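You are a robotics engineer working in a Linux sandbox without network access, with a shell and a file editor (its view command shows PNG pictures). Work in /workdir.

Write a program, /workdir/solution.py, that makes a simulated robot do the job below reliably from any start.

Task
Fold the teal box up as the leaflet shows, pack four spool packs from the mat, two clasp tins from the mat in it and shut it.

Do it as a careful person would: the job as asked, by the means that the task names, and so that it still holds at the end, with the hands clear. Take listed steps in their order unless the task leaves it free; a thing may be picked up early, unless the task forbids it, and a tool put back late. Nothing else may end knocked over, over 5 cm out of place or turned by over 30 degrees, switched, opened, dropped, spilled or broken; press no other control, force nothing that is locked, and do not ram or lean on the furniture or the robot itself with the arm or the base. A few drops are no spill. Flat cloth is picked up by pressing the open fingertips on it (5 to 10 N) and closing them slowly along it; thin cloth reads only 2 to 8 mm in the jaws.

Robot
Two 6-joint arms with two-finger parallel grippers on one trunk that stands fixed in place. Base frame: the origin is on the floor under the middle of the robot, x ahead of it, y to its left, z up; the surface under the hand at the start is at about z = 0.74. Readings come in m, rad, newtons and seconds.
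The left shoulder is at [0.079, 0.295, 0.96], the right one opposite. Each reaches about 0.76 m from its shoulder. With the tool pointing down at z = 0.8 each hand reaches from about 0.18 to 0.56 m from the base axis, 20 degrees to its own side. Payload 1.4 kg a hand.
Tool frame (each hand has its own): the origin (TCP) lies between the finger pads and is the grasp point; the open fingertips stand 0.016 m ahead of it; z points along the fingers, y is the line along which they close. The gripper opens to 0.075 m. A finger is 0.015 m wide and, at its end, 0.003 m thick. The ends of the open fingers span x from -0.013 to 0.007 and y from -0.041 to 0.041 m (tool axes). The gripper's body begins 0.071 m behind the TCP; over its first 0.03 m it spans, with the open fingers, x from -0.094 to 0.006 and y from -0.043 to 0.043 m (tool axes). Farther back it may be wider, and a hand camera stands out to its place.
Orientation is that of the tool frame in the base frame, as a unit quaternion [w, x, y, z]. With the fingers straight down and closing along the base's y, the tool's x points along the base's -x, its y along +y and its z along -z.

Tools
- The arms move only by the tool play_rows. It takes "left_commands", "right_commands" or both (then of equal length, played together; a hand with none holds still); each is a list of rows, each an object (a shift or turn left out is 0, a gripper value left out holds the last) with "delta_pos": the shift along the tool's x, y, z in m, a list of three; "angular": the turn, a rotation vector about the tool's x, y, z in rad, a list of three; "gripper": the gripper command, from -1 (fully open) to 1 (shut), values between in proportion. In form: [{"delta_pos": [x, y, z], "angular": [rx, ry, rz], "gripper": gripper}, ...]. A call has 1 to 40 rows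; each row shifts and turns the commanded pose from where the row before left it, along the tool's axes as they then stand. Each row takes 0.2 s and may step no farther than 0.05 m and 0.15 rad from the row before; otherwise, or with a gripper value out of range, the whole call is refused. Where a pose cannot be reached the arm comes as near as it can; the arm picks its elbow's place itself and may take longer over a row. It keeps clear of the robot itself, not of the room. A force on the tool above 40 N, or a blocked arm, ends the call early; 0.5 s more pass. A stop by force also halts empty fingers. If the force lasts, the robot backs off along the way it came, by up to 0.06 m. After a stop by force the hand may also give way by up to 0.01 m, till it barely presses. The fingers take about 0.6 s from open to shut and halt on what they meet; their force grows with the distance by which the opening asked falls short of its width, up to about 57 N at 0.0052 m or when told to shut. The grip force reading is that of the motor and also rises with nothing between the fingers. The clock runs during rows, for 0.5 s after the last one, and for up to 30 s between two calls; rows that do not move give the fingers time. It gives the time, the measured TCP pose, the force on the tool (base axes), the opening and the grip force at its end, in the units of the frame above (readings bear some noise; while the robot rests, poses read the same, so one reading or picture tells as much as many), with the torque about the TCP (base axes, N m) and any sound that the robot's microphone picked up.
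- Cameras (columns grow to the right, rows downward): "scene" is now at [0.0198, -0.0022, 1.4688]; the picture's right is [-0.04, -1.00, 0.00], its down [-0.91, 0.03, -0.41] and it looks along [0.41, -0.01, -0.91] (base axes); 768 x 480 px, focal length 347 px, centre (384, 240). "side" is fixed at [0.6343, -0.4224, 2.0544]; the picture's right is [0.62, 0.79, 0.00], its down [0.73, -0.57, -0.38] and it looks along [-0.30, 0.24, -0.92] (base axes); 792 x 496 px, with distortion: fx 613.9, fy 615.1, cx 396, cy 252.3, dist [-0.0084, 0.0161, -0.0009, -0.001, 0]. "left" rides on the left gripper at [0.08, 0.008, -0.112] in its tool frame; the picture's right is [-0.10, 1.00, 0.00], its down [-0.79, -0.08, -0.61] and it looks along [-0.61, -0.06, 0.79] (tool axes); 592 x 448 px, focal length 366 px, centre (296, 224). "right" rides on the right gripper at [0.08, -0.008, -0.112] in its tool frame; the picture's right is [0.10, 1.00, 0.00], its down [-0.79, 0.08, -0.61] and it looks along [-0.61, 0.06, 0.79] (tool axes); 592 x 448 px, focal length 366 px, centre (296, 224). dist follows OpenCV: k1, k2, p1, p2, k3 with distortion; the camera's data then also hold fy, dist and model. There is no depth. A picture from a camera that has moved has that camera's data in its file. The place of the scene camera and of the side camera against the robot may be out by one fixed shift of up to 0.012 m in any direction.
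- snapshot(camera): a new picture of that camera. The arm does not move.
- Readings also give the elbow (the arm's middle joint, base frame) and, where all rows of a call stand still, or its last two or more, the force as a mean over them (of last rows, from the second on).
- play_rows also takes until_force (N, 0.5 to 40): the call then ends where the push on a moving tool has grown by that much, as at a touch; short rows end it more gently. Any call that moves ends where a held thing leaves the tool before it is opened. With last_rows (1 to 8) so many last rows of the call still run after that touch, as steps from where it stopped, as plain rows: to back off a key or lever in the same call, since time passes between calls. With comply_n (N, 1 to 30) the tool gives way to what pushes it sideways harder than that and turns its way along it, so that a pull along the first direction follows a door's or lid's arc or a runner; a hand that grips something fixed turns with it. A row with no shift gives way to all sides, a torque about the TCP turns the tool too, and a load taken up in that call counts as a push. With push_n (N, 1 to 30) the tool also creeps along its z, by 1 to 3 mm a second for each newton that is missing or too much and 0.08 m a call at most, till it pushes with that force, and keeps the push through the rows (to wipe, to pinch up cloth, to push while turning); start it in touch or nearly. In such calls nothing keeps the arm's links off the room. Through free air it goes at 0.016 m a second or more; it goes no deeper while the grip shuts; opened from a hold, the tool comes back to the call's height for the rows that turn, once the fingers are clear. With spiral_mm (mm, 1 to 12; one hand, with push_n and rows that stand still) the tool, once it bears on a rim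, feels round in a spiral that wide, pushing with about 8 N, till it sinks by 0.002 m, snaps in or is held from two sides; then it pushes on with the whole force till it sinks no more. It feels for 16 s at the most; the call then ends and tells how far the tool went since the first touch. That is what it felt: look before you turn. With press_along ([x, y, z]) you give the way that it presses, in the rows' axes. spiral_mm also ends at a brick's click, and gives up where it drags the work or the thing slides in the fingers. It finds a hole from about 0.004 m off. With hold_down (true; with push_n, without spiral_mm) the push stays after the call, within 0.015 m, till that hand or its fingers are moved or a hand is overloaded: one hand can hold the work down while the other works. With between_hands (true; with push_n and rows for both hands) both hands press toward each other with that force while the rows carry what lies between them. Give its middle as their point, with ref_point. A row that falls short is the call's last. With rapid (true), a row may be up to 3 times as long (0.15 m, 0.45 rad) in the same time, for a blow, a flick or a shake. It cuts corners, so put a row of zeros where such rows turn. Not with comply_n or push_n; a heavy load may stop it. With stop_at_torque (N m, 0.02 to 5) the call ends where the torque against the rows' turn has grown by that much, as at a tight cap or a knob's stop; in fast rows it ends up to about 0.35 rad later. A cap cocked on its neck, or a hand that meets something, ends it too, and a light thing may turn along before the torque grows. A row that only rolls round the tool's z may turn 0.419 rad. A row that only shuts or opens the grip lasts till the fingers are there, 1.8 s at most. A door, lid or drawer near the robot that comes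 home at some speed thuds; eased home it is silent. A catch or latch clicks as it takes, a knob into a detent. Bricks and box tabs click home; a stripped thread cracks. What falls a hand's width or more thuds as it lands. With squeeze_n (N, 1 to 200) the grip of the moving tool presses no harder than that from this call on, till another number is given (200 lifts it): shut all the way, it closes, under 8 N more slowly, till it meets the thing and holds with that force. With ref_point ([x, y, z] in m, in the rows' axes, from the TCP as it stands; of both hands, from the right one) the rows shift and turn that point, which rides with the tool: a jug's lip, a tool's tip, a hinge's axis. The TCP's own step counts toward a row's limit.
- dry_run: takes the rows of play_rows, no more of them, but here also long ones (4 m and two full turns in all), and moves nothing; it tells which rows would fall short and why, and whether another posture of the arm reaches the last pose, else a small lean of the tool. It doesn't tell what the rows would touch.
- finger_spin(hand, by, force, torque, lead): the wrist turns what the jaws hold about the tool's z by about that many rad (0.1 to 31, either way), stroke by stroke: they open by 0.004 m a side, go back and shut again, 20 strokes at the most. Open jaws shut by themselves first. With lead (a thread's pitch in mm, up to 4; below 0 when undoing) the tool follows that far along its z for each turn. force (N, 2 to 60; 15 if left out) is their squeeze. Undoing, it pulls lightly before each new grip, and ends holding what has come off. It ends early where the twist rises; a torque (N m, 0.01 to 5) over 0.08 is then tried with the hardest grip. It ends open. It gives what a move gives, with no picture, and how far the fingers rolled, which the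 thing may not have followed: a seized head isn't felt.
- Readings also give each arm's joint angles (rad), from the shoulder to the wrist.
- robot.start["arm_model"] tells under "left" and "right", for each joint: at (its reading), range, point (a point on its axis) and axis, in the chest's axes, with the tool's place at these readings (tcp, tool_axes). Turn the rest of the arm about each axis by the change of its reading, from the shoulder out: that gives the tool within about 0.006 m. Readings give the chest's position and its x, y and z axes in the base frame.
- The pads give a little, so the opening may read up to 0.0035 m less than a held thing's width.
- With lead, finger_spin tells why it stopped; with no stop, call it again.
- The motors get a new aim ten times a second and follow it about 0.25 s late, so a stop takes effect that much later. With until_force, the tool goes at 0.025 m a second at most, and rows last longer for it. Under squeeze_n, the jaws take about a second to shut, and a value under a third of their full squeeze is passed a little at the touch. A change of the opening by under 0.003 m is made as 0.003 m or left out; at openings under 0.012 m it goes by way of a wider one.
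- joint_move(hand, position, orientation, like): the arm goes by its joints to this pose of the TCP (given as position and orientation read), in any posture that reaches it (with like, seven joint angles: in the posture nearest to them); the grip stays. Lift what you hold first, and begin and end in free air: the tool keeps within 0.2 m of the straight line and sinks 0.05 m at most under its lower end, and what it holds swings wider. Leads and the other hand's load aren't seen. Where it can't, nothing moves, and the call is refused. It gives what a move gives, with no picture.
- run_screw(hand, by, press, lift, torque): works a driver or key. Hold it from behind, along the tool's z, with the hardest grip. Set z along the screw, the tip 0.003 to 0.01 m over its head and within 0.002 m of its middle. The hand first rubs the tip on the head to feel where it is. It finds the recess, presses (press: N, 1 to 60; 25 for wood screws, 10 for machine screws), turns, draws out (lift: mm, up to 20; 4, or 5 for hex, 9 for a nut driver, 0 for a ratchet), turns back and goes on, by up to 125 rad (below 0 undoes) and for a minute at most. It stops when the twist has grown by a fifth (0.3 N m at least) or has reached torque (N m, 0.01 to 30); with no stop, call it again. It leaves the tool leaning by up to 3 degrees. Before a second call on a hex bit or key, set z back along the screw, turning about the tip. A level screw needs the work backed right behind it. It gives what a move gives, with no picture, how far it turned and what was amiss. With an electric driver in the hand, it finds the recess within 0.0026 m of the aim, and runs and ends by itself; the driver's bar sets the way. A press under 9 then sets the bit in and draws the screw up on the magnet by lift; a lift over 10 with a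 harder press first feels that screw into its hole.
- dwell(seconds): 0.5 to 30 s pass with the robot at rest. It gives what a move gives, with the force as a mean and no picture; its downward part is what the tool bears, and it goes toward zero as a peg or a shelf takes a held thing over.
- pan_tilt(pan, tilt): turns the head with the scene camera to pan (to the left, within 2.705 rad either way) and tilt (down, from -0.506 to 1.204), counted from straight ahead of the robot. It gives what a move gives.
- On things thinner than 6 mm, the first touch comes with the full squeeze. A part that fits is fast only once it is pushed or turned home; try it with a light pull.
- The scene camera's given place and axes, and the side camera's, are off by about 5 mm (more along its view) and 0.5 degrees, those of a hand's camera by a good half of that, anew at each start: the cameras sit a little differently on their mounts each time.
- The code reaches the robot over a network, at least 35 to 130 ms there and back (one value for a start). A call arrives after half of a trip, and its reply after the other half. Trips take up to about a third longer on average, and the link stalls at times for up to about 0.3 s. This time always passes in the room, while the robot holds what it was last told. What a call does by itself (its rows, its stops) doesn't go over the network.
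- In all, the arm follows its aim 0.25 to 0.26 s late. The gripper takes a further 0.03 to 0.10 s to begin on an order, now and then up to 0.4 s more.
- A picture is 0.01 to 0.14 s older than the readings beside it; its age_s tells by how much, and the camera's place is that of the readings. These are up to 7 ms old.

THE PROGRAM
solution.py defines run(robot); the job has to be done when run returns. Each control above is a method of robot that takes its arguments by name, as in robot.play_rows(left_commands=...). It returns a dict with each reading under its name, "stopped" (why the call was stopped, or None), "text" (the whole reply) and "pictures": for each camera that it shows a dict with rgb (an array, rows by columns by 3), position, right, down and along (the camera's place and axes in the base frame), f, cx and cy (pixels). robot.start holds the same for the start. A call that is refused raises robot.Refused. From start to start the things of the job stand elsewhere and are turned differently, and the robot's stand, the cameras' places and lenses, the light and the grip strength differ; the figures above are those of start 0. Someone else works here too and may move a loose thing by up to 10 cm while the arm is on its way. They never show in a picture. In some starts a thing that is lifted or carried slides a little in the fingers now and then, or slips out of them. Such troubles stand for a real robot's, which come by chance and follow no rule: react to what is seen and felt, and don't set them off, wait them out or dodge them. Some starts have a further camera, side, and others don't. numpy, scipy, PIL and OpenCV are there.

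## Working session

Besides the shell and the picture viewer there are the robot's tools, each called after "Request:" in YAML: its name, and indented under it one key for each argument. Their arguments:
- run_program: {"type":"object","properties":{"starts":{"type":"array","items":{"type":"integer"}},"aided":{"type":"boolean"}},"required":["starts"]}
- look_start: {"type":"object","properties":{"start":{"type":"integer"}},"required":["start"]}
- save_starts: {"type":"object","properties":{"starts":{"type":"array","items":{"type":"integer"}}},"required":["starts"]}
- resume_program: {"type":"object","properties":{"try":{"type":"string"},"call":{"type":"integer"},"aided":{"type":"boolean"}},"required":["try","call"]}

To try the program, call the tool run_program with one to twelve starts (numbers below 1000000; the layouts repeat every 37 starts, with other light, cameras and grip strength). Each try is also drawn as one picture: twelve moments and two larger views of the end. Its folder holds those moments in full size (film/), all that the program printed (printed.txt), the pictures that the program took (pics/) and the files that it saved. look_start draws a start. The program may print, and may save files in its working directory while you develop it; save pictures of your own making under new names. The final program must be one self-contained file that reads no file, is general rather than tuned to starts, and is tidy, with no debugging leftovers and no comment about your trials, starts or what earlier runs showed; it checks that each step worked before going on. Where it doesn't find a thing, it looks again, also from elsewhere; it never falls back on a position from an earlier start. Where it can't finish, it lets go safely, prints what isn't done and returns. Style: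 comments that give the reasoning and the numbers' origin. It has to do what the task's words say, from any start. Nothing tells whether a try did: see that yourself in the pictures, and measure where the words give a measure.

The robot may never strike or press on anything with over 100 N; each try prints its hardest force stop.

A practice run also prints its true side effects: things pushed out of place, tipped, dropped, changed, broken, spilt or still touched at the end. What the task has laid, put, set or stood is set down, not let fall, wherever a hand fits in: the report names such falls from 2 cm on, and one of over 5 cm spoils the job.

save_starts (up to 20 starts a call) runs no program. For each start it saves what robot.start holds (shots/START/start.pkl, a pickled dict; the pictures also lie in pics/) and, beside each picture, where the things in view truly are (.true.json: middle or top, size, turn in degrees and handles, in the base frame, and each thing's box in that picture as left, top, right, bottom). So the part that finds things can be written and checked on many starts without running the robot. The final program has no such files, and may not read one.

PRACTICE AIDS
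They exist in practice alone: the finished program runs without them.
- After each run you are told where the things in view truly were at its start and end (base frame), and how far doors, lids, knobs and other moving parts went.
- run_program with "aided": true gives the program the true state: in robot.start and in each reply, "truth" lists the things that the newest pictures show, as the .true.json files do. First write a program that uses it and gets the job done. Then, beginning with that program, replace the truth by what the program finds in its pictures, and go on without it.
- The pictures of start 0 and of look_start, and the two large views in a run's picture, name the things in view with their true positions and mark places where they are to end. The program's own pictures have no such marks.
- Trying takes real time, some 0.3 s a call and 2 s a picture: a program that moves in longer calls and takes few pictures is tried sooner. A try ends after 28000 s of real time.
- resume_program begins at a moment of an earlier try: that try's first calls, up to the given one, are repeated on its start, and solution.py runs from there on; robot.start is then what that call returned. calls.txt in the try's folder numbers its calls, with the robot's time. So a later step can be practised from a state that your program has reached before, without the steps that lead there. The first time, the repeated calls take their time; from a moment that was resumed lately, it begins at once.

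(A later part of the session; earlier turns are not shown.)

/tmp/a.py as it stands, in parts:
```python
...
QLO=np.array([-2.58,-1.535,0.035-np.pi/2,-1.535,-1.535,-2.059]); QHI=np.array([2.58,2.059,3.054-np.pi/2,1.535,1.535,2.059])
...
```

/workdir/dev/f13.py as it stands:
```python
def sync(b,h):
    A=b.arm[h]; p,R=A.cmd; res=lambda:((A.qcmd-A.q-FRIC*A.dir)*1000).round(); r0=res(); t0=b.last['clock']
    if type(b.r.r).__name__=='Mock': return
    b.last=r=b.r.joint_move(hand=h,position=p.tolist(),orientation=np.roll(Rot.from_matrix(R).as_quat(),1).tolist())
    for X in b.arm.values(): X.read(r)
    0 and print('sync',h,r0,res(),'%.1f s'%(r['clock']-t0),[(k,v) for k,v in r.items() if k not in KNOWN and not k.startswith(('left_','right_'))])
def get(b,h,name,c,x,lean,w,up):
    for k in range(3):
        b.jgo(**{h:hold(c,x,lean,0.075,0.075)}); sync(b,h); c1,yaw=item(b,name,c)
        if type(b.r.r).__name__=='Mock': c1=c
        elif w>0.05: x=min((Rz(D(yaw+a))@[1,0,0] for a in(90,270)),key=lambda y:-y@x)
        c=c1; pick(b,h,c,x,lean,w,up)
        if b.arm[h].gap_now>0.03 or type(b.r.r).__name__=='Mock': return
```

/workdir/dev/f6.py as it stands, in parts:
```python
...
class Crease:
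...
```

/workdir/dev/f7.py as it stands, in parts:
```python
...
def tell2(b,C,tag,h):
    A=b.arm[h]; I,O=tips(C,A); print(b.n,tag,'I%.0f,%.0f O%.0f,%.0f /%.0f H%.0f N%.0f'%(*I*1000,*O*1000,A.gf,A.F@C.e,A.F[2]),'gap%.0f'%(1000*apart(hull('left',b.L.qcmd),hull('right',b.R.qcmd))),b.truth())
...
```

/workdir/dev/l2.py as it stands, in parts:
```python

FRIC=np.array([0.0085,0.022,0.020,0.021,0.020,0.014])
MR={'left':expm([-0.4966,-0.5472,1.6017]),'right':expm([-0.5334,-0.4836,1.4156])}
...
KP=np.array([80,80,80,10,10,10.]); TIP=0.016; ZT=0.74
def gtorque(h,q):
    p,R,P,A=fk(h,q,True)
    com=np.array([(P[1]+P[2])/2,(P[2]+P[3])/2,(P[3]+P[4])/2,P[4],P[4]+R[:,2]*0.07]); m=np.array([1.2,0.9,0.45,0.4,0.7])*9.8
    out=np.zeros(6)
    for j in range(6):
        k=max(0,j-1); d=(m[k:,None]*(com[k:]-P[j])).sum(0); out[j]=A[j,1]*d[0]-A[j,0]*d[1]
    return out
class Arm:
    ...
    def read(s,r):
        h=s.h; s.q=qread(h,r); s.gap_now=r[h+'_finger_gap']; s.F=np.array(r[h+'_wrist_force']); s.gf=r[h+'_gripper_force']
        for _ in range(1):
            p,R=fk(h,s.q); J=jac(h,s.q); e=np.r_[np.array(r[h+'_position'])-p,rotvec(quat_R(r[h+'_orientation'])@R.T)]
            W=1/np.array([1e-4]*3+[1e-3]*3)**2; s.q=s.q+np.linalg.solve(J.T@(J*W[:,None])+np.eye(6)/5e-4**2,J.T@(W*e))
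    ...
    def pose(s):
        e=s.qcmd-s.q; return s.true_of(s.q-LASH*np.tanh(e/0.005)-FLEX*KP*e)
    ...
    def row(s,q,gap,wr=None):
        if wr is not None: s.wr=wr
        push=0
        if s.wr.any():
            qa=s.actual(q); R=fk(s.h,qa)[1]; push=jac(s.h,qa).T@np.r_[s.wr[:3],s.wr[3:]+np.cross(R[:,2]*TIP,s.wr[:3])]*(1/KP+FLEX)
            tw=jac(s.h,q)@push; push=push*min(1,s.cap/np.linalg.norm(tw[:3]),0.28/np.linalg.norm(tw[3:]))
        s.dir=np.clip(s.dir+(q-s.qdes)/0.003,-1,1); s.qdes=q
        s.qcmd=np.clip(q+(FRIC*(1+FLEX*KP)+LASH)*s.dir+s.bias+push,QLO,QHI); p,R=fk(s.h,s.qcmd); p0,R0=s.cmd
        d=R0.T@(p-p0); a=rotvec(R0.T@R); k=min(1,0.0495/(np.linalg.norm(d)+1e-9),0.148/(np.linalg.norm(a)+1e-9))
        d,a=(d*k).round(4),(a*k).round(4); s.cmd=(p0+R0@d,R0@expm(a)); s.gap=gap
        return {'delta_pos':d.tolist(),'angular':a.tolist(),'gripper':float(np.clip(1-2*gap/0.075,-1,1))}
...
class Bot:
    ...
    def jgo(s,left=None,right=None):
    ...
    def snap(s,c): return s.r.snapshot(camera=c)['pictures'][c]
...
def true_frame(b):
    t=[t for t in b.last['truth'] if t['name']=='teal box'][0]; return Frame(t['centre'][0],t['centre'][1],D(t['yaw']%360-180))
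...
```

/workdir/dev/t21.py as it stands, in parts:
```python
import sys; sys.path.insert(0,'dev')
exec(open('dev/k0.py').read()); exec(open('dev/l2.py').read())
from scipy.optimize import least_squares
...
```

```bash
cd /workdir; cat dev/f9.py dev/e41.py dev/f10.py dev/f11.py dev/e44.py; cat mk.sh; cat dev/mock.py
```

```text
def handover(b,CR,CL,top=56,N=17,S=12,H=3,T=-50,M=0.26,G=0.025):
    go=lambda x,**kw: b.go(right=x,**kw); z=-0.004; C=CR; g0=OPEN
    at=lambda O,F=(0,0):two(CL,O-G*cs(T),np.array(O),Fo=F)
    def under(th,k=1):
        O=HZ+0.0577*cs(th)+0.0015*cs(th-90)-0.013*cs(max(th,90+T)); return at(O,k*M/0.055*cs(th+90))
    b.jgo(left=at(np.array([0.12,0.07]))); b.jgo(right=C.at(0.01,0,g0,0,0.08))
    d,t0=land(b,'right',C,g0-C.L-0.007,g0,N,False); cmd=C.L+0.003
    go([C.at(d,t0,g0,N,z,k=0.3,cmd=cmd,H=H)]*3,gv=0.005,squeeze_n=S); tell(b,C,'shut','right')
    d,_,_,g=C.inner(b.R); go([C.at(d,t,g,N,z,cmd=cmd,H=H) for t in np.arange(t0+1,17,1.5)],gv=1,squeeze_n=S); tell(b,C,' crack','right')
    b.go(left=[at(np.array([0.075,0.02])),at(np.array([0.066,0.006]))]); tell2(b,CL,'down','left')
    b.go(left=[at(np.array([0.052,0.006])),under(20,0),under(24,0.7)],v=0.008); tell2(b,CL,'under','left')
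    d,_,t,g=C.inner(b.R); b.go(right=C.at(d+0.003,17,g+0.007,N,z,H=1),left=under(30),squeeze_n=200,v=0.008,gv=1); tell2(b,CL,'take','left'); tell(b,C,' pin','right')
    for a in(43,top):
        b.go(left=[under(x,1.1) for x in np.linspace(a-10,a,3)]); tell2(b,CL,'sweep%d'%a,'left')
    b.go(left=[under(top,1.1)]*15); b.go(left=[under(45,0.5),under(25,0),at(np.array([0.075,0.012])),at(np.array([0.12,0.10]))]); tell2(b,CL,'off','left')
    d=C.inner(b.R)[0]; go([C.at(d,0,OPEN,0,0.002),C.at(d,0,OPEN,0,0.05)])
def hoist(b,h,C,iw,top=60,M=0.22):
    go=lambda x,**kw: b.go(**{h:x},**kw)
    def at(th,t,r,g,k=0):
        c=HZ+0.0531*cs(th); m=c+r*cs(90+t); return two(C,m-cs(t)*g/2,m+cs(t)*g/2,*[k*M/0.106*cs(th+90)]*2)
    t0=iw-90; r=0.032; b.jgo(**{h:at(0,t0,0.095,0.045)}); go([at(0,t0,r,0.045),at(0,t0,r,0.003),at(0,t0,r,0.003)],gv=0.01,squeeze_n=30); tell2(b,C,'grip',h)
    W=[at(th,t0+th*0.3,r,0.003,1) for th in np.linspace(0,top,10)]; go(W+[W[-1]]*8); tell2(b,C,'hoist',h)
    t1=t0+top*0.3; go([at(top*0.45,t1,r,0.003),at(top*0.45,t1,r,0.045),at(top*0.45,t1,0.085,0.045)],gv=0.012,squeeze_n=200); tell2(b,C,'  off',h)
def unbrace(b,h,C):
    d=C.inner(b.arm[h])[0]; R=C.R0@Ry(D(-8)); p=C.at(d,0,OPEN,0,0.004)[0]; b.go(**{h:[C.at(d,0,OPEN,0,-0.002),(p,R,OPEN),(p+UP*0.07-R[:,2]*[1,1,0]*0.03,R,OPEN),(p+UP*0.08-R[:,2]*[1,1,0]*0.15,R,OPEN)]},gv=0.012); b.say('unbraced',h)
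def tuck(b,h,C,th0,M=0.2,T=-50):
    A=b.arm[h]; go=lambda x,**kw: b.go(**{h:x},**kw); dF=np.zeros(2)
    far=lambda O,F=(0,0):two(C,O-OPEN*cs(T),O,Fo=F)
    tip=lambda th:HZ+0.0531*cs(th)+0.0015*cs(th-90)-0.012*cs(max(th,90+T))
    O=tip(th0)-[0,0.008]; O[1]=max(0.006,O[1])
    b.jgo(**{h:far(O+[0.06,0.09])}); go([far(O+[0.05,0.03]),far(O+[0.03,0]),far(O)]); tell2(b,C,'under',h)
    for a0,a1 in((th0,70),(70,86)):
        go([far(tip(th),M/0.045*cs(th+90)+dF) for th in np.linspace(a0,a1,4)[1:]]); tell2(b,C,'raise (%.0f,%.0f) %s'%(*tip(a1)*1000,dF.round(1)),h)
        dF=np.clip(dF+150*(tip(a1)-tips(C,A)[1]),-3,3)
    dz=dF[1]
    for be,FW,f in((-30,87,0),(-15,87,1),(0,88,3),(15,89,6),(30,90,7),(45,90,7),(60,90,7),(75,90,7)):
        top=HZ+0.0531*cs(FW)-0.0067*cs(min(be,5)); I=top-np.interp(be,(0,56),(0.030,0.034))*cs(be)+0.0015*cs(90+be); t=np.interp(be,(-25,0,30,60,90),(T,-36,-24,-12,-3))
        n=cs(FW-90); O=I+cs(t)*((HZ-I)@n+0.0015)/(cs(t)@n); Fi=f*cs(be-90); Fo=max(0,(M-(I[0]*Fi[1]-I[1]*Fi[0]))/max(0.03,O[1]))
        W=two(C,I,O,Fi,-Fo*n*np.interp(be,(0,55),(1,0.7))+[0,dz]); go(W,gv=0.007); tell2(b,C,'tuck%d (%.0f,%.0f %.0f,%.0f) dz%.1f'%(be,*I*1000,*O*1000,dz),h)
        dz=np.clip(dz+150*(O-tips(C,A)[1])[1],-6,3)
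    p,R=A.pose(); go([(p,R,W[2],-UP*3)]*2); tell2(b,C,'ease',h)
    W=two(C,(-0.010,0.019),(0.001,0.019),cmd=0.003); go([W[:3]+(-UP*3,)]*5,squeeze_n=200); tell2(b,C,'squeeze',h); b.snap(h)
    p,R=W[:2]; go([(p,R,0.075),(p+UP*0.08,R,0.075)],gv=0.008); tell2(b,C,'off',h); b.snap(h)

def over(b,h,C,a0,T=-50,r=0.044):
    A=b.arm[h]; go=lambda x,**kw: b.go(**{h:x},**kw); dF=np.zeros(2)
    at=lambda O,F=(0,0),g=0.003:two(C,O-g*cs(T),np.array(O),Fo=F)
    def tip(fw,al): return HZ+0.0531*cs(fw)+0.0577*cs(fw+al)+0.004*cs(fw+al-90)-(0.0577-r)*cs(max(fw+al,90+T))
    O=np.array([tip(0,a0)[0],0.006]); b.jgo(**{h:at(O+[0.06,0.08],g=0.025)}); go([at(O+[0.04,0.01],g=0.025),at(O+[0.025,0],g=0.025),at(O,g=0.025)]); tell2(b,C,'under',h)
    fw0,al0=0,a0
    for fw,al,f in((15,a0+18,4),(40,a0+20,3.5),(65,a0+20,3.5),(88,a0+20,3.5),(90,60,5),(90,80,6),(90,97,6),(90,108,6.5)):
        go([at(tip(x,y),f*cs(x+y+90)+dF,0.025 if x<30 else 0.003) for x,y in zip(np.linspace(fw0,fw,4)[1:],np.linspace(al0,al,4)[1:])],gv=0.01); fw0,al0=fw,al
        tell2(b,C,'over (%.0f,%.0f) %s'%(*tip(fw,al)*1000,dF.round(1)),h); dF=np.clip(dF+120*(tip(fw,al)-tips(C,A)[1]),-2,2)
    go([at(tip(fw,al),f*cs(fw+al+90)+dF)]*15); tell2(b,C,'held',h)
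    go([at(tip(88,70),3*cs(250)),at(tip(70,60),2*cs(220)),at(tip(50,52)),at(tip(50,52)+[0.04,0.03])]); tell2(b,C,'off',h)
def finish(b,h,C):
    A=b.arm[h]; go=lambda x,**kw: b.go(**{h:x},**kw)
    for I,t,Fi in(((-0.030,0.018),-10,(5,-3)),((-0.031,0.010),-4,(4,-3))):
        I=np.array(I); O=I+cs(t)*(0.0015-I[0])/cs(t)[0]; W=two(C,I,O,Fi,(-4,0)); go(W,gv=0.007,v=0.006); tell2(b,C,'down',h)
    I,O=tips(C,A); b.dp=1
    for g in(0.024,0.019,0.015,0.012,0.009,0.003,0.003,0.009,0.012,0.015,0.009,0.003,0.018):
        W=two(C,(O[0]-max(g,0.01),0.009),(O[0],0.009),cmd=g); go([W[:3]+(-UP*3,)]*3,squeeze_n=200); tell2(b,C,'squeeze%d %.1f'%(g*1000,A.gap_now*1000),h)
        if g==0.012: print(b.last.get('text'))
    p,R=W[:2]; go([(p,R,0.05),(p+UP*0.09,R,0.05)],gv=0.006); tell2(b,C,'off',h)
    for k in range(3):
        b.last=b.r.dwell(seconds=20); print(b.truth())
def run(robot):
    b,mock=begin(robot,'083',285); h='right'; A=b.R
    if mock: b.r.r.place(Frame(0.390,-0.150,D(4)))
    B=true_frame(b); C=Crease(B.p(-0.0965,-0.035,0),-B.u,-B.v,0.053,24)
    def front(u=0): B=true_frame(b); return Crease(B.p(u,0.0865,0),B.v,-B.u,0.0598,20)
    if mock: brace(b,'right',C); b.jgo(left=two(front(),(-0.034,0.029),(0,0.018)))
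    F=front(); unbrace(b,'right',C); finish(b,'left',F)
def erect(b,h,C,th0,top,first=False,hold=3,keep=False):
    A=b.arm[h]; go=lambda x,**kw: b.go(**{h:x},**kw); out=C.L*np.cos(D(th0)); o=min(0.026,C.L*np.sin(D(th0))-0.001); z0=C.L*np.sin(D(th0))-0.001-o; g0=out+0.020; t=-2
    if first: b.jgo(**{h:C.at(0.008,t,g0,0,0.03+C.L*np.sin(D(th0)))})
    go(C.at(0.008,t,g0,0,z0+0.008),v=0.01,gv=0.012); e=C.inner(A)[0]-0.008; go(C.at(0.008-e,t,g0,3*(z0==0),z0-0.001),v=0.003)
    W=[]
    for g in np.r_[np.arange(g0-0.004,0.004,-0.0035),0.003]:
        th=max(D(th0),np.arctan2(o,g-0.003)); x=min(C.L*np.cos(th)+0.0015,(out+g)/2+0.002) if th>D(th0) else (out+g)/2+0.001
        W.append(C.at(g-x,t,g,4,C.L*np.sin(th)-o-0.007,k=0))
    go(W,gv=1,squeeze_n=200); tell(b,C,' erect',h)
    r=C.L-o-0.003; W=[C.grip(t,r,0,4) for t in np.linspace(0,top,int(top/5)+2)]
    go(W+[W[-1]]*int(hold/0.2),w=0.11); tell(b,C,' top',h)
    if keep: return r
    go([C.grip(top*0.4,r+0.002),C.grip(0,r+0.004,0.04),C.grip(0,C.L+0.025,0.04)],w=0.12,gv=0.012,v=0.02); tell(b,C,'   off',h)
def chain(bw,l): return HZ+0.0535*cs(bw)+0.163*cs(bw+l)
def lidup(b,B,u=-0.02,skip=0):
    h='right'; C=Crease(B.p(u,-0.303,0),-B.v,-B.u,0.0443,22); go=lambda x,**kw: b.go(right=x,**kw)
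    fl=lambda: ang(b,'lid flap') or 20
    for k in range(0 if skip else 3):
        B=true_frame(b); C=Crease(B.p(u,-0.303,0),-B.v,-B.u,0.0443,22); a=ang(b,'lid flap'); valley(b,h,C,a or 8,40)
        if fl()>=18: break
    B=true_frame(b); C=Crease(B.p(u,-0.303,0),-B.v,-B.u,0.0443,22); r=erect(b,h,C,fl(),22,keep=True)
    B=true_frame(b); K=Crease(B.p(u,-0.0865,0),-B.v,-B.u,0.0443,22)
    def at(bw,t,r,g=0.003,k=1):
        m=chain(bw,bw*0.1)+r*cs(90+t); return two(K,m-cs(t)*g/2,m+cs(t)*g/2,*[k*0.7*cs(bw+90)]*2)
    W=[at(x,np.interp(x,(0,35,88),(10,10,38)),r) for x in np.linspace(0,88,23)]
    p,R=stand(b,B,[(u,v) for u in(-0.04,0,0.04) for v in(0,0.02)],W[::4]+W[-1:]); b.jgo(left=(p+UP*0.09,R,0)); pin(b,'left',p,R,11)
    for k in(0,8,16):
        go(W[k:k+8]); tell2(b,K,'lift',h)
    go([W[-1]]*15); tell2(b,K,'held',h)
    go([at(75,45,r),at(62,30,r,k=0.3),at(52,25,r,k=0),at(52,25,r,0.04,0),at(52,25,0.075,0.04,0)],gv=0.012); tell2(b,K,'off',h)
    unpin(b,'left'); b.jgo(left=PARK['left'],right=PARK['right']); b.snap('scene'); b.jgo(right=PARK['right']); print(b.n,b.truth())
def hold(c,x,lean,g,dz=0):
    """tips for a thing whose foot's middle is c"""
    R=leaned(x,lean); return (c+UP*(0.007+dz)+R[:,2]*[1,1,0]*0.007,R,g)
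def pick(b,h,c,x,lean,w,up):
    go=lambda t,**kw: b.go(**{h:t},**kw); A=b.arm[h]; g=min(0.075,w+0.02)
    b.jgo(**{h:hold(c,x,lean,g,0.075)}); go(hold(c,x,lean,g,0.032)); e=A.pose()[0]-A.goal[0]; c=c-e*0.7
    go(hold(c,x,lean,g),v=0.008); go([hold(c,x,lean,0)]*4,gv=1,squeeze_n=20); go(hold(c,x,lean,0,up),v=0.012)
def put(b,h,c,x,lean,w,up):
    go=lambda t,**kw: b.go(**{h:t},**kw); A=b.arm[h]
    go(hold(c,x,lean,0,up),v=0.02)
    if up>0.03: go(hold(c,x,lean,0,0.034),v=0.01)
    e=A.pose()[0]-A.goal[0]; c=c-e*0.7
    go(hold(c,x,lean,0),v=0.005); g=A.gap_now+0.009; A.gap=g
    go([hold(c,x,lean,g)]*3+[hold(c,x,lean,g,0.075)],squeeze_n=200,v=0.012)
def item(b,name,near):
    T=[t for t in b.last['truth'] if t['name']==name]
    if not T: return np.array(near),0
    t=min(T,key=lambda t:np.hypot(*(np.array(t['centre'])-near)[:2])); return np.r_[t['centre'][:2],t['foot_top_z'][0]],t['yaw']
def run(robot):
    b,mock=begin(robot,'088',334)
    if mock: b.r.r.place(Frame(0.399,-0.160,D(5)))
    B=true_frame(b); X=np.array([-1.,0,0]); S=np.array([0.37,0.02,ZT])
    for name,c,yaw,lean,w,slot in(('spool pack',(0.368,0.173),-96,10,0.058,(0.04,-0.05)),('spool pack',(0.371,0.267),-87,10,0.058,(-0.04,-0.05)),('spool pack',(0.456,0.171),-85,10,0.058,(0.04,-0.002)),('spool pack',(0.459,0.265),-93,10,0.058,(-0.04,-0.002)),('clasp tin',(0.544,0.169),-90,20,0.043,(0.04,0.046)),('clasp tin',(0.547,0.263),-90,20,0.043,(-0.04,0.046))):
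        get(b,'left',name,np.r_[c,0.745],Rz(D(yaw+90))@X,lean,w,0.05); x=X; l=27 if w<0.05 else 0
        put(b,'left',S,x,lean,w,0.05); b.jgo(left=([0.33,0.25,0.86],DOWN))
        get(b,'right',name,S,x,l,w,0.07); B=true_frame(b); put(b,'right',B.p(*slot,0.003),-B.v,l,w,0.07); c,_=item(b,name,B.p(*slot,0)); print(b.n,'slot',(B.R.T@(c-B.o)*1000).round(),b.truth()[:14])
        b.jgo(right=([0.33,-0.2,0.92],DOWN))
    b.jgo(right=([0.36,-0.2,0.98],leaned(X,20),0)); sync(b,'right'); sync(b,'left'); b.jgo(right=([0.38,-0.48,0.98],leaned(X,20),0)); print(b.n,'packed')
    B=true_frame(b); K=sweep(b,B,35); shut(b,true_frame(b),K)
    b.jgo(left=PARK['left'],right=PARK['right']); b.snap('scene'); b.jgo(right=PARK['right']); print(b.truth()); b.last=b.r.dwell(seconds=20); print(b.truth())
#!/bin/bash
# mk.sh start files...
s=$1; shift; cd /workdir; cat $(for f in "$@"; do echo dev/$f.py; done) > solution.py && python3 dev/mock.py $s | tail -${T:-2}
# kinematic stand-in for the robot: catches unreachable poses and typos before a real try
import sys,pickle,json,glob,copy,numpy as np
ns={}; exec(open('/workdir/dev/k0.py').read(),ns)
class Mock:
    class Refused(Exception): pass
    def __init__(s,n):
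        s.start=pickle.load(open(f'/workdir/shots/{n}/start.pkl','rb')); th={}
        for f in glob.glob(f'/workdir/shots/{n}/pics/*.true.json'):
            for t in json.load(open(f))['things']: th[t['name'],tuple(t.get('centre',t.get('top',[])))]=t
        s.start['truth']=list(th.values()); s.r=dict(s.start); s.n=0; s.rows=0
        s.pose={h:[np.array(s.r[h+'_position']),ns['quat_R'](s.r[h+'_orientation'])] for h in('left','right')}
    def play_rows(s,**kw):
        s.n+=1
        for h in('left','right'):
            for row in kw.get(h+'_commands') or []:
                p,R=s.pose[h]; s.pose[h]=[p+R@row['delta_pos'],R@ns['expm'](row['angular'])]; s.r[h+'_finger_gap']=(1-row['gripper'])*0.0375
            p,R=s.pose[h]; q=ns['ik'](h,p,R); k=1 if h=='right' else -1
            s.r[h+'_position']=p.tolist(); s.r[h+'_orientation']=np.roll(ns['Rot'].from_matrix(R).as_quat(),1).tolist()
            s.r[h+'_joint angles']=[k*q[0],q[1],0,q[2]+np.pi/2,q[3],-k*q[4]+np.pi/2,k*q[5]]
        s.r['stopped']=None; s.r['pictures']={}; return dict(s.r)
    def place(s,T):
        for t in s.start['truth']:
            if t['name']=='teal box': t['centre']=list(T.o); t['yaw']=np.degrees(T.a)+180
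    def snapshot(s,camera): return {'pictures':s.start['pictures']}
    def pan_tilt(s,**k): return dict(s.r)
    def dwell(s,**k): return dict(s.r)
if __name__=='__main__':
    import runpy,os; os.makedirs('/tmp/mock',exist_ok=True); os.chdir('/tmp/mock')
    m=Mock(int(sys.argv[1])); G={}; exec(compile(open('/workdir/solution.py').read().replace('+s.bias+push','+s.bias').replace('FRIC=np.array(','FRIC=0*np.array('),'solution.py','exec'),G); G['run'](m); print('calls',m.n)
```

```bash
cd /workdir; cat runs/094_start9/printed.txt; cat runs/093_start9/printed.txt | cut -c1-170
```

```text
502 near e[-2  2 -4] I-58,149 O-6,140 /0 H13 N-3 gap46 [400 -162 4] fw=90 iw=97 llw=88 l=56 lf=61 rlw=92 rs=89 wt=82
503 take e[ 6 -7 14] I-41,118 O-3,110 /0 H-12 N1 gap57 [399 -162 5] fw=90 iw=97 llw=88 l=66 lf=62 rlw=92 rs=89 wt=82
504 backstop I4,35 O7,34 /41 H3 N-2 gap124 [399 -162 5] bw=90 fw=90 iw=97 lbe=90 l=66 lf=62 rbe=90 wt=82
505 tuck30,85 e[ 6 -6 11] I-40,119 O-7,105 /1 H-8 N0 gap134 [399 -162 5] bw=89 fw=90 iw=97 lbe=90 l=67 lf=74 rbe=90 wt=82
506 tuck29,100 e[1 0 2] I-47,126 O-19,107 /1 H-6 N-0 gap120 [399 -162 5] bw=86 fw=90 iw=97 lbe=89 l=66 lf=96 rbe=90 wt=82
507 tuck27,115 e[ -6  14 -18] I-56,142 O-39,120 /0 H-3 N0 gap113 [402 -161 3] bw=85 fw=90 iw=97 lbe=89 l=61 lf=122 rbe=90 wt=82
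508 tuck22,116 e[ -5   7 -19] I-44,131 O-30,107 /1 H-0 N4 gap134 [402 -161 3] bw=86 fw=90 iw=97 lbe=89 l=65 lf=116 rbe=90 wt=82
509 tuck17,112 e[-3  1 -4] I-33,103 O-19,79 /1 H0 N5 gap137 [402 -161 3] bw=86 fw=90 iw=97 lbe=89 l=76 lf=107 rbe=89 wt=82
510 tuck13,108 e[-3  0  6] I-30,84 O-15,64 /2 H4 N-4 gap130 [402 -161 2] bw=87 fw=90 iw=97 lbe=89 l=83 lf=104 rbe=89 wt=82
511 tuck10,103 e[ 1 -1  4] I-26,78 O-11,57 /1 H-2 N-3 gap139 [402 -161 2] bw=87 fw=90 iw=97 lbe=89 l=86 lf=94 rbe=89 wt=82
512 press10 e[-1  9 -9] I-37,94 O16,65 /2 H5 N4 gap164 [401 -148 1] bw=86 fw=90 iw=97 lbe=89 l=78 lf=90 rbe=89 wt=82
513 press6 e[ -1  12 -17] I-37,93 O17,68 /2 H7 N9 gap148 [401 -148 1] bw=86 fw=90 iw=97 lbe=89 l=78 lf=90 rbe=89 wt=82
514 press2 e[ -3  17 -24] I-42,91 O14,69 /1 H9 N14 gap131 [401 -148 1] bw=86 fw=90 iw=97 lbe=89 l=78 lf=90 rbe=89 wt=82
515 press0 e[ -5  20 -29] I-44,91 O11,68 /2 H-1 N20 gap152 [402 -148 1] bw=86 fw=90 iw=96 lbe=89 l=78 lf=90 rbe=89 wt=83
516 press0 e[ -4  19 -28] I-43,91 O12,66 /2 H-0 N18 gap149 [402 -148 1] bw=86 fw=90 iw=96 lbe=89 l=78 lf=90 rbe=89 wt=83
518 off I-27,136 O32,123 /0 H10 N-1 gap158 [396 -127 2] bw=83 fw=90 iw=96 llw=88 l=63 lf=68 rlw=92 wt=83
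[397 -126 2] bw=47 lbe=89 llw=88 l=44 lf=68 rbe=89 rlw=92
[397 -126 2] bw=47 lbe=89 llw=88 l=44 lf=68 rbe=89 rlw=92
492 pin e [-5 -4  5] g0.0/40 F [-1  3 14] [400 -161 5] bw=35 fw=90 iw=97 ls=90 lf=61 rbe=90 rs=89 wt=82
494 behind I167,102 O170,101 /41 H7 N-0 gap300 [400 -162 5] fw=90 iw=97 lf=61 rbe=90 rlw=92 rs=89 wt=82
495 sweep I78,175 O81,174 /41 H4 N1 gap216 [400 -162 5] fw=90 iw=97 l=3 lf=61 rbe=90 rlw=92 rs=89 wt=82
496 sweep I-24,192 O-22,191 /41 H4 N1 gap122 [400 -162 5] fw=90 iw=97 l=10 lf=61 rbe=90 rlw=92 rs=89 wt=82
497 down115 I-63,173 O-60,172 /41 H2 N4 gap77 [400 -162 5] fw=90 iw=97 l=29 lf=61 rbe=90 rlw=92 rs=89 wt=82
498 down130 I-84,148 O-81,146 /41 H2 N4 gap56 [400 -162 5] fw=90 iw=97 l=43 lf=61 rbe=90 rlw=92 rs=89 wt=82
499 left off I-84,147 O-82,146 /42 H1 N4 gap172 [400 -162 5] fw=90 iw=97 llw=87 l=43 lf=61 rlw=92 rs=89 wt=82
500 down143 I-94,122 O-91,120 /41 H2 N5 gap158 [400 -162 5] fw=90 iw=97 llw=88 l=56 lf=61 rlw=92 rs=89 wt=82
501 down155 I-97,98 O-95,97 /41 H1 N5 gap156 [400 -162 4] bw=90 fw=90 iw=97 l=68 lf=61 rlw=92 rs=89 wt=82
503 take I-31,100 O7,88 /0 H-10 N-1 gap69 [400 -162 4] bw=90 fw=90 iw=97 l=73 lf=61 rlw=92 rs=89 wt=82
504 backstop I4,35 O7,34 /40 H1 N-2 gap152 [400 -162 4] bw=90 fw=90 iw=97 lbe=90 l=73 lf=61 rbe=90 wt=82
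505 tuck22,85 I-27,88 O5,70 /0 H-7 N-2 gap157 [399 -162 5] bw=90 fw=90 iw=97 lbe=90 l=78 lf=62 rbe=90 wt=82
506 tuck21,100 I-25,86 O0,64 /1 H-4 N-2 gap143 [399 -162 5] bw=90 fw=90 iw=97 lbe=90 l=79 lf=72 rbe=90 wt=82
507 tuck19,114 I-25,94 O-8,69 /2 H6 N4 gap127 [403 -166 3] bw=89 fw=90 iw=97 lbe=90 l=78 lf=76 rbe=90 wt=82
508 tuck15,112 I-25,97 O-10,70 /1 H6 N6 gap128 [404 -167 2] bw=88 fw=90 iw=96 lbe=90 l=79 lf=77 rbe=90 wt=83
509 tuck11,104 I-31,95 O-15,73 /0 H7 N-0 gap127 [407 -171 0] bw=87 fw=90 iw=96 lbe=89 l=79 lf=76 rbe=90 wt=83
510 press11 I-25,81 O30,56 /0 H7 N2 gap158 [405 -154 0] bw=90 fw=90 iw=96 lbe=90 l=80 lf=62 rbe=90 wt=83
511 press6 I-24,70 O33,52 /0 H9 N4 gap138 [405 -154 0] bw=90 fw=90 iw=96 lbe=90 l=84 lf=51 rbe=90 wt=83
512 press2 I-24,65 O35,53 /1 H10 N4 gap119 [405 -154 0] bw=90 fw=90 iw=96 lbe=90 l=86 lf=37 rbe=90 wt=83
513 press0 I-24,62 O35,50 /0 H-4 N14 gap119 [405 -154 0] bw=90 fw=90 iw=96 lbe=90 l=87 lf=22 rbe=90 wt=83
514 press0 I-24,62 O34,50 /0 H-1 N16 gap121 [405 -154 0] bw=90 fw=90 iw=96 lbe=90 l=87 lf=22 rbe=90 wt=83
516 off I-23,123 O35,112 /0 H-0 N-3 gap167 [405 -153 0] bw=85 fw=90 iw=96 l=71 lf=40 rbe=89 rlw=92 wt=83
[405 -153 0] bw=49 lbe=89 llw=88 l=51 lf=42 rbe=88 rlw=92
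[405 -153 0] bw=49 lbe=89 llw=88 l=51 lf=42 rbe=88 rlw=92
```

```bash
cd /workdir; python3 - <<'E'
s=open('dev/l2.py').read()
s=s.replace("""        s.qcmd=np.clip(q+(FRIC*(1+FLEX*KP)+LASH)*s.dir+s.bias+push,QLO,QHI)""","""        g=gtorque(s.h,q); band=FRIC+FRIC[0]/0.007*0.0022*np.abs(g+push*KP)
        s.qcmd=np.clip(q+(band*(1+FLEX*KP)+LASH)*s.dir-FRIC[0]/0.007*0.0005*g+s.bias+push,QLO,QHI)""")
s=s.replace("FRIC=np.array([0.0085,0.022,0.020,0.021,0.020,0.014])","FRIC=np.array([0.007,0.007,0.006,0.018,0.0165,0.014])")
s=s.replace("FRIC[0]/0.007*","FRIC[0]/0.007*")
open('dev/l2.py','w').write(s)
E
cat > dev/f14.py <<'E'
def shut(b,B,K,u=0,lean=15):
    h='left'; A=b.L; C=Crease(B.p(u,0.0865,0),B.v,-B.u,0.06,lean); LH=np.array([-0.173,0.055]); dp=np.zeros(3)
    def at(al,ph,fi=1,fo=0,off=0,r=0.028,oo=0):
        c=LH+0.163*cs(al); I=c-0.016*cs(al)+(0.002+off)*cs(al+90); O=c+r*cs(al-ph)+(0.002+off+oo)*cs(al-ph+90); return two(C,I,O,fi*cs(al-90),fo*cs(al-ph-90))
    def go(t,tag,k=0.5,**kw):
        nonlocal dp
        b.go(left=(t[0]+dp,)+t[1:],**kw); e=t[0]-A.pose()[0]; dp=np.clip(dp+k*e,-0.012,0.012); tell2(b,C,tag+' e%s'%(e*1000).round().astype(int),h)
    t=at(32,68,0,0,0.012); b.jgo(left=(t[0]+UP*0.03+B.v*0.03,)+t[1:3]); sync(b,h); go(t,'near',v=0.008); go(at(31,70,0.7,0),'take',v=0.008)
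    back=lambda O,t=-15,f=0:two(K,np.array(O)-cs(t)*0.0015,np.array(O)+cs(t)*0.0015,Fo=(-f,0))
    p,R=b.R.goal[:2]; b.go(right=[(p+UP*0.025-B.v*0.02,R),back((0.03,0.09)),back((0.02,0.035)),back((0.006,0.035))]); tell2(b,K,'backstop','right'); B=true_frame(b)
    for al,ph,fo,r in((29,85,1.5,0.028),(26,100,3,0.028),(22,108,4,0.028),(18,108,4,0.028),(14,106,4,0.025),(11,102,3,0.02)):
        go(at(al,ph,1,fo,r=r),'tuck%d,%d'%(al,ph),right=back((0.005,0.035),f=fo*0.7),v=0.006,gv=0.005)
    go(at(10,90,2,0,r=0.012,oo=0.006),'free',right=back((0.005,0.035),f=2),v=0.006,gv=0.005)
    for al,f in((6,2),(2,3),(0,5),(0,8)):
        I=LH+0.147*cs(al)+[0,0.002]; go(two(C,I,np.array([0.004,max(0.068,I[1]+0.004)]),(0,-f)),'press%d'%al,k=0.3,right=back((0.005,0.035),f=3),v=0.006,gv=0.008); print(b.last.get('heard'))
    b.go(left=[b.L.goal[:2]+(b.L.gap,b.L.wr)]*15); b.snap('scene'); b.snap('left'); b.snap('right')
    p,R=b.L.goal; b.go(left=[(p,R),(p+UP*0.04,R)],v=0.004); tell2(b,C,'off',h); b.snap('left')
    b.go(right=[back((0.03,0.035)),back((0.04,0.12))],v=0.004); tell2(b,C,'off',h)
E
./mk.sh 9 k0 l2 f6 f7 f8 f9 f10 f11 f12 f13 f14 e46
```

```text
27 tuck11,102 e[2 2 0] I-31,85 O-13,66 /0 H1 N0 gap155 [399 -160 5] 
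28 free e[1 1 0] I-29,82 O-3,73 /0 H1 N0 gap143 [399 -160 5] Traceback (most recent call last):
  File "/workdir/dev/mock.py", line 29, in <module>
    m=Mock(int(sys.argv[1])); G={}; exec(compile(open('/workdir/solution.py').read().replace('+s.bias+push','+s.bias').replace('FRIC=np.array(','FRIC=0*np.array('),'solution.py','exec'),G); G['run'](m); print('calls',m.n)
                                                                                                                                                                                              ~~~~~~~~^^^
  File "solution.py", line 596, in run
    B=true_frame(b); K=Crease(B.p(-0.01,-0.0865,0),-B.v,-B.u,0.0443,22); shut(b,B,K)
                                                                         ~~~~^^^^^^^
  File "solution.py", line 589, in shut
    I=LH+0.147*cs(al)+[0,0.002]; go(two(C,I,np.array([0.004,max(0.068,I[1]+0.004)]),(0,-f)),'press%d'%al,k=0.3,right=back((0.005,0.035),f=3),v=0.006,gv=0.008); print(b.last.get('heard'))
                                 ~~^^^^^^^^^^^^^^^^^^^^^^^^^^^^^^^^^^^^^^^^^^^^^^^^^^^^^^^^^^^^^^^^^^^^^^^^^^^^^^^^^^^^^^^^^^^^^^^^^^^^^^^^^^^^^^^^^^^^^^^^^^^
  File "solution.py", line 581, in go
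    b.go(left=(t[0]+dp,)+t[1:],**kw); e=t[0]-A.pose()[0]; dp=np.clip(dp+k*e,-0.012,0.012); tell2(b,C,tag+' e%s'%(e*1000).round().astype(int),h)
    ~~~~^^^^^^^^^^^^^^^^^^^^^^^^^^^^
  File "solution.py", line 135, in go
    Q={h:s.line(h,t if isinstance(t,list) else [t],v,w,gv) for h,t in(('left',left),('right',right)) if t is not None}
         ~~~~~~^^^^^^^^^^^^^^^^^^^^^^^^^^^^^^^^^^^^^^^^^^^
  File "solution.py", line 130, in line
    if q is None or (q<QLO).any() or (q>QHI).any(): raise RuntimeError(f'unreachable {h} {p} {q}')
                                                    ^^^^^^^^^^^^^^^^^^^^^^^^^^^^^^^^^^^^^^^^^^^^^^
RuntimeError: unreachable left [ 0.3931 -0.0849  0.8145] None
```

```bash
cd /workdir; python3 - <<'E'
s=open('dev/f14.py').read()
s=s.replace("go(at(10,90,2,0,r=0.012,oo=0.006),'free'","I=LH+0.147*cs(10)+[0,0.002]; go(two(C,I,I+0.05*cs(-13),(0,-1.5)),'free'")
s=s.replace("np.array([0.004,max(0.068,I[1]+0.004)])","I+0.05*cs(-13)")
open('dev/f14.py','w').write(s)
E
./mk.sh 9 k0 l2 f6 f7 f8 f9 f10 f11 f12 f13 f14 e46
```

```text
[399 -160 5] 
calls 35
```

Request:
resume_program:
  try: "093_start9"
  call: 500
  aided: true

```text
start 9: the program ran to its end; ended at 1332 s after 27 calls; force stops 0; side effects: none; picture: runs/096_start9/film.png
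truly, at the start (base frame, m): teal box middle [0.397, -0.143, 0.741], turned -173.0 degrees; spool pack middle [0.456, 0.171, 0.759], turned -85.0 degrees; teal box inside top [0.397, -0.145, 0.743], turned -173.0 degrees; spool pack middle [0.368, 0.173, 0.759], turned -96.0 degrees; spool pack middle [0.371, 0.267, 0.759], turned -87.0 degrees; spool pack middle [0.459, 0.265, 0.759], turned -93.0 degrees; clasp tin middle [0.544, 0.169, 0.756], turned -91.0 degrees; clasp tin middle [0.547, 0.263, 0.756], turned -91.0 degrees; teal box right front ear middle [0.262, -0.046, 0.741], turned to -0.0 degrees (shut 90.0, open 0.0); teal box wall top middle [0.38, -0.001, 0.741], turned to -0.0 degrees (shut 90.0, open 0.0); teal box front wall middle [0.384, -0.03, 0.741], turned to -0.0 degrees (shut 90.0, open 0.0); teal box inner wall middle [0.377, 0.028, 0.741], turned to -0.0 degrees (shut 90.0, open 0.0); teal box right side middle [0.275, -0.157, 0.741], turned to 0.0 degrees (shut 90.0, open 0.0); mat middle [0.457, 0.218, 0.742], turned -91.0 degrees; teal box right back ear middle [0.288, -0.269, 0.741], turned to 0.0 degrees (shut 90.0, open 0.0); teal box left front ear middle [0.506, -0.017, 0.741], turned to -0.0 degrees (shut 90.0, open 0.0)
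truly, at the end (base frame, m): teal box middle [0.398, -0.157, 0.741], turned -175.0 degrees; teal box back wall middle [0.405, -0.244, 0.768], turned to 88.5 degrees (shut 90.0, open 0.0); mat middle [0.457, 0.218, 0.742], turned -91.0 degrees; teal box right lid wing middle [0.307, -0.169, 0.771], turned to 91.8 degrees (shut 90.0, open 0.0); teal box right side middle [0.301, -0.165, 0.768], turned to 89.6 degrees (shut 90.0, open 0.0); teal box lid middle [0.398, -0.164, 0.791], turned to 93.7 degrees (shut 90.0, open 0.0)
truly, parts that move: teal box right front ear turns from 90 (shut) to 0 (open) degrees: -0 at the start, -0 to -0 on the way, -0 at the end; teal box wall top turns from 90 (shut) to 0 (open) degrees: -0 at the start, -0 to 81.9 on the way, 81.9 at the end; teal box front wall turns from 90 (shut) to 0 (open) degrees: -0 at the start, -0 to 89.5 on the way, 89.5 at the end; teal box inner wall turns from 90 (shut) to 0 (open) degrees: -0 at the start, -0 to 97.3 on the way, 97.3 at the end; teal box right side turns from 90 (shut) to 0 (open) degrees: 0 at the start, 0 to 89.6 on the way, 89.6 at the end; teal box right back ear turns from 90 (shut) to 0 (open) degrees: 0 at the start, 0 to 92.3 on the way, 91.7 at the end; teal box left front ear turns from 90 (shut) to 0 (open) degrees: -0 at the start, -0 to -0 on the way, -0 at the end; teal box lid turns from 90 (shut) to 0 (open) degrees: 55.5 at the start, 55.5 to 93.7 on the way, 93.7 at the end
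503 near e[-1  0 -2] I-56,147 O-4,138 /0 H14 N-4 gap46 [400 -162 4] fw=90 iw=97 llw=88 l=56 lf=62 rlw=92 rs=89 wt=82
504 take e[ 5 -6  3] I-42,129 O-3,121 /0 H-10 N2 gap59 [399 -161 5] fw=90 iw=97 llw=88 l=61 lf=63 rlw=92 rs=89 wt=82
505 backstop I3,36 O6,35 /40 H2 N-3 gap126 [399 -161 5] bw=90 fw=90 iw=97 lbe=90 l=61 lf=63 rbe=90 wt=82
506 tuck29,85 e[ 5 -7 10] I-39,117 O-5,103 /0 H-7 N1 gap137 [399 -161 5] bw=88 fw=90 iw=97 lbe=90 l=68 lf=76 rbe=90 wt=82
507 tuck26,100 e[ 0 -1  4] I-41,117 O-15,96 /1 H-5 N-1 gap129 [399 -161 5] bw=86 fw=90 iw=97 lbe=89 l=70 lf=97 rbe=90 wt=82
508 tuck22,108 e[-2  6 -8] I-44,120 O-24,96 /1 H2 N5 gap130 [399 -161 5] bw=86 fw=90 iw=97 lbe=89 l=68 lf=112 rbe=90 wt=82
509 tuck18,108 e[-2  8 -9] I-42,111 O-25,86 /1 H2 N6 gap132 [399 -161 5] bw=86 fw=90 iw=97 lbe=89 l=72 lf=115 rbe=90 wt=82
510 tuck14,106 e[ -3   7 -10] I-37,102 O-22,80 /3 H0 N5 gap136 [399 -161 5] bw=86 fw=90 iw=97 lbe=89 l=76 lf=117 rbe=90 wt=82
511 tuck11,102 e[-3  3  0] I-32,85 O-15,66 /3 H3 N-4 gap138 [399 -161 5] bw=87 fw=90 iw=97 lbe=89 l=82 lf=106 rbe=89 wt=82
512 free e[-1 -1  4] I-28,79 O21,66 /0 H9 N1 gap124 [398 -159 5] bw=88 fw=90 iw=97 lbe=90 l=84 lf=92 rbe=89 wt=82
513 press6 e[ 3 -7  9] I-20,63 O29,53 /0 H-0 N4 gap121 [398 -158 5] bw=89 fw=90 iw=97 lbe=90 l=89 lf=91 rbe=91 rlw=92 wt=82
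None
514 press2 e[ 4 -7 10] I-19,52 O30,42 /0 H0 N4 gap117 [398 -158 5] bw=90 fw=90 iw=97 lbe=90 l=92 lf=88 rbe=92 rlw=92 wt=82
None
515 press0 e[ 4 -7  6] I-19,51 O30,41 /0 H10 N7 gap112 [398 -158 5] bw=90 fw=90 iw=97 lbe=90 l=92 lf=88 rbe=92 rlw=92 wt=82
None
516 press0 e[ 3 -6  5] I-20,51 O29,41 /0 H9 N8 gap112 [398 -158 5] bw=90 fw=90 iw=97 lbe=90 l=92 lf=88 rbe=92 rlw=92 wt=82
None
521 off I-25,96 O24,86 /0 H0 N-5 gap128 [398 -158 5] bw=90 fw=90 iw=97 ls=90 l=92 lf=88 rlw=92 rs=90 wt=82
523 off I-26,98 O23,88 /0 H-1 N-5 gap158 [398 -157 5] bw=88 fw=90 iw=97 ls=90 l=94 lf=86 rlw=92 rs=90 wt=82
[398 -157 5] bw=88 l=94 rlw=92 rs=90
[398 -157 5] bw=88 l=94 rlw=92 rs=90
```

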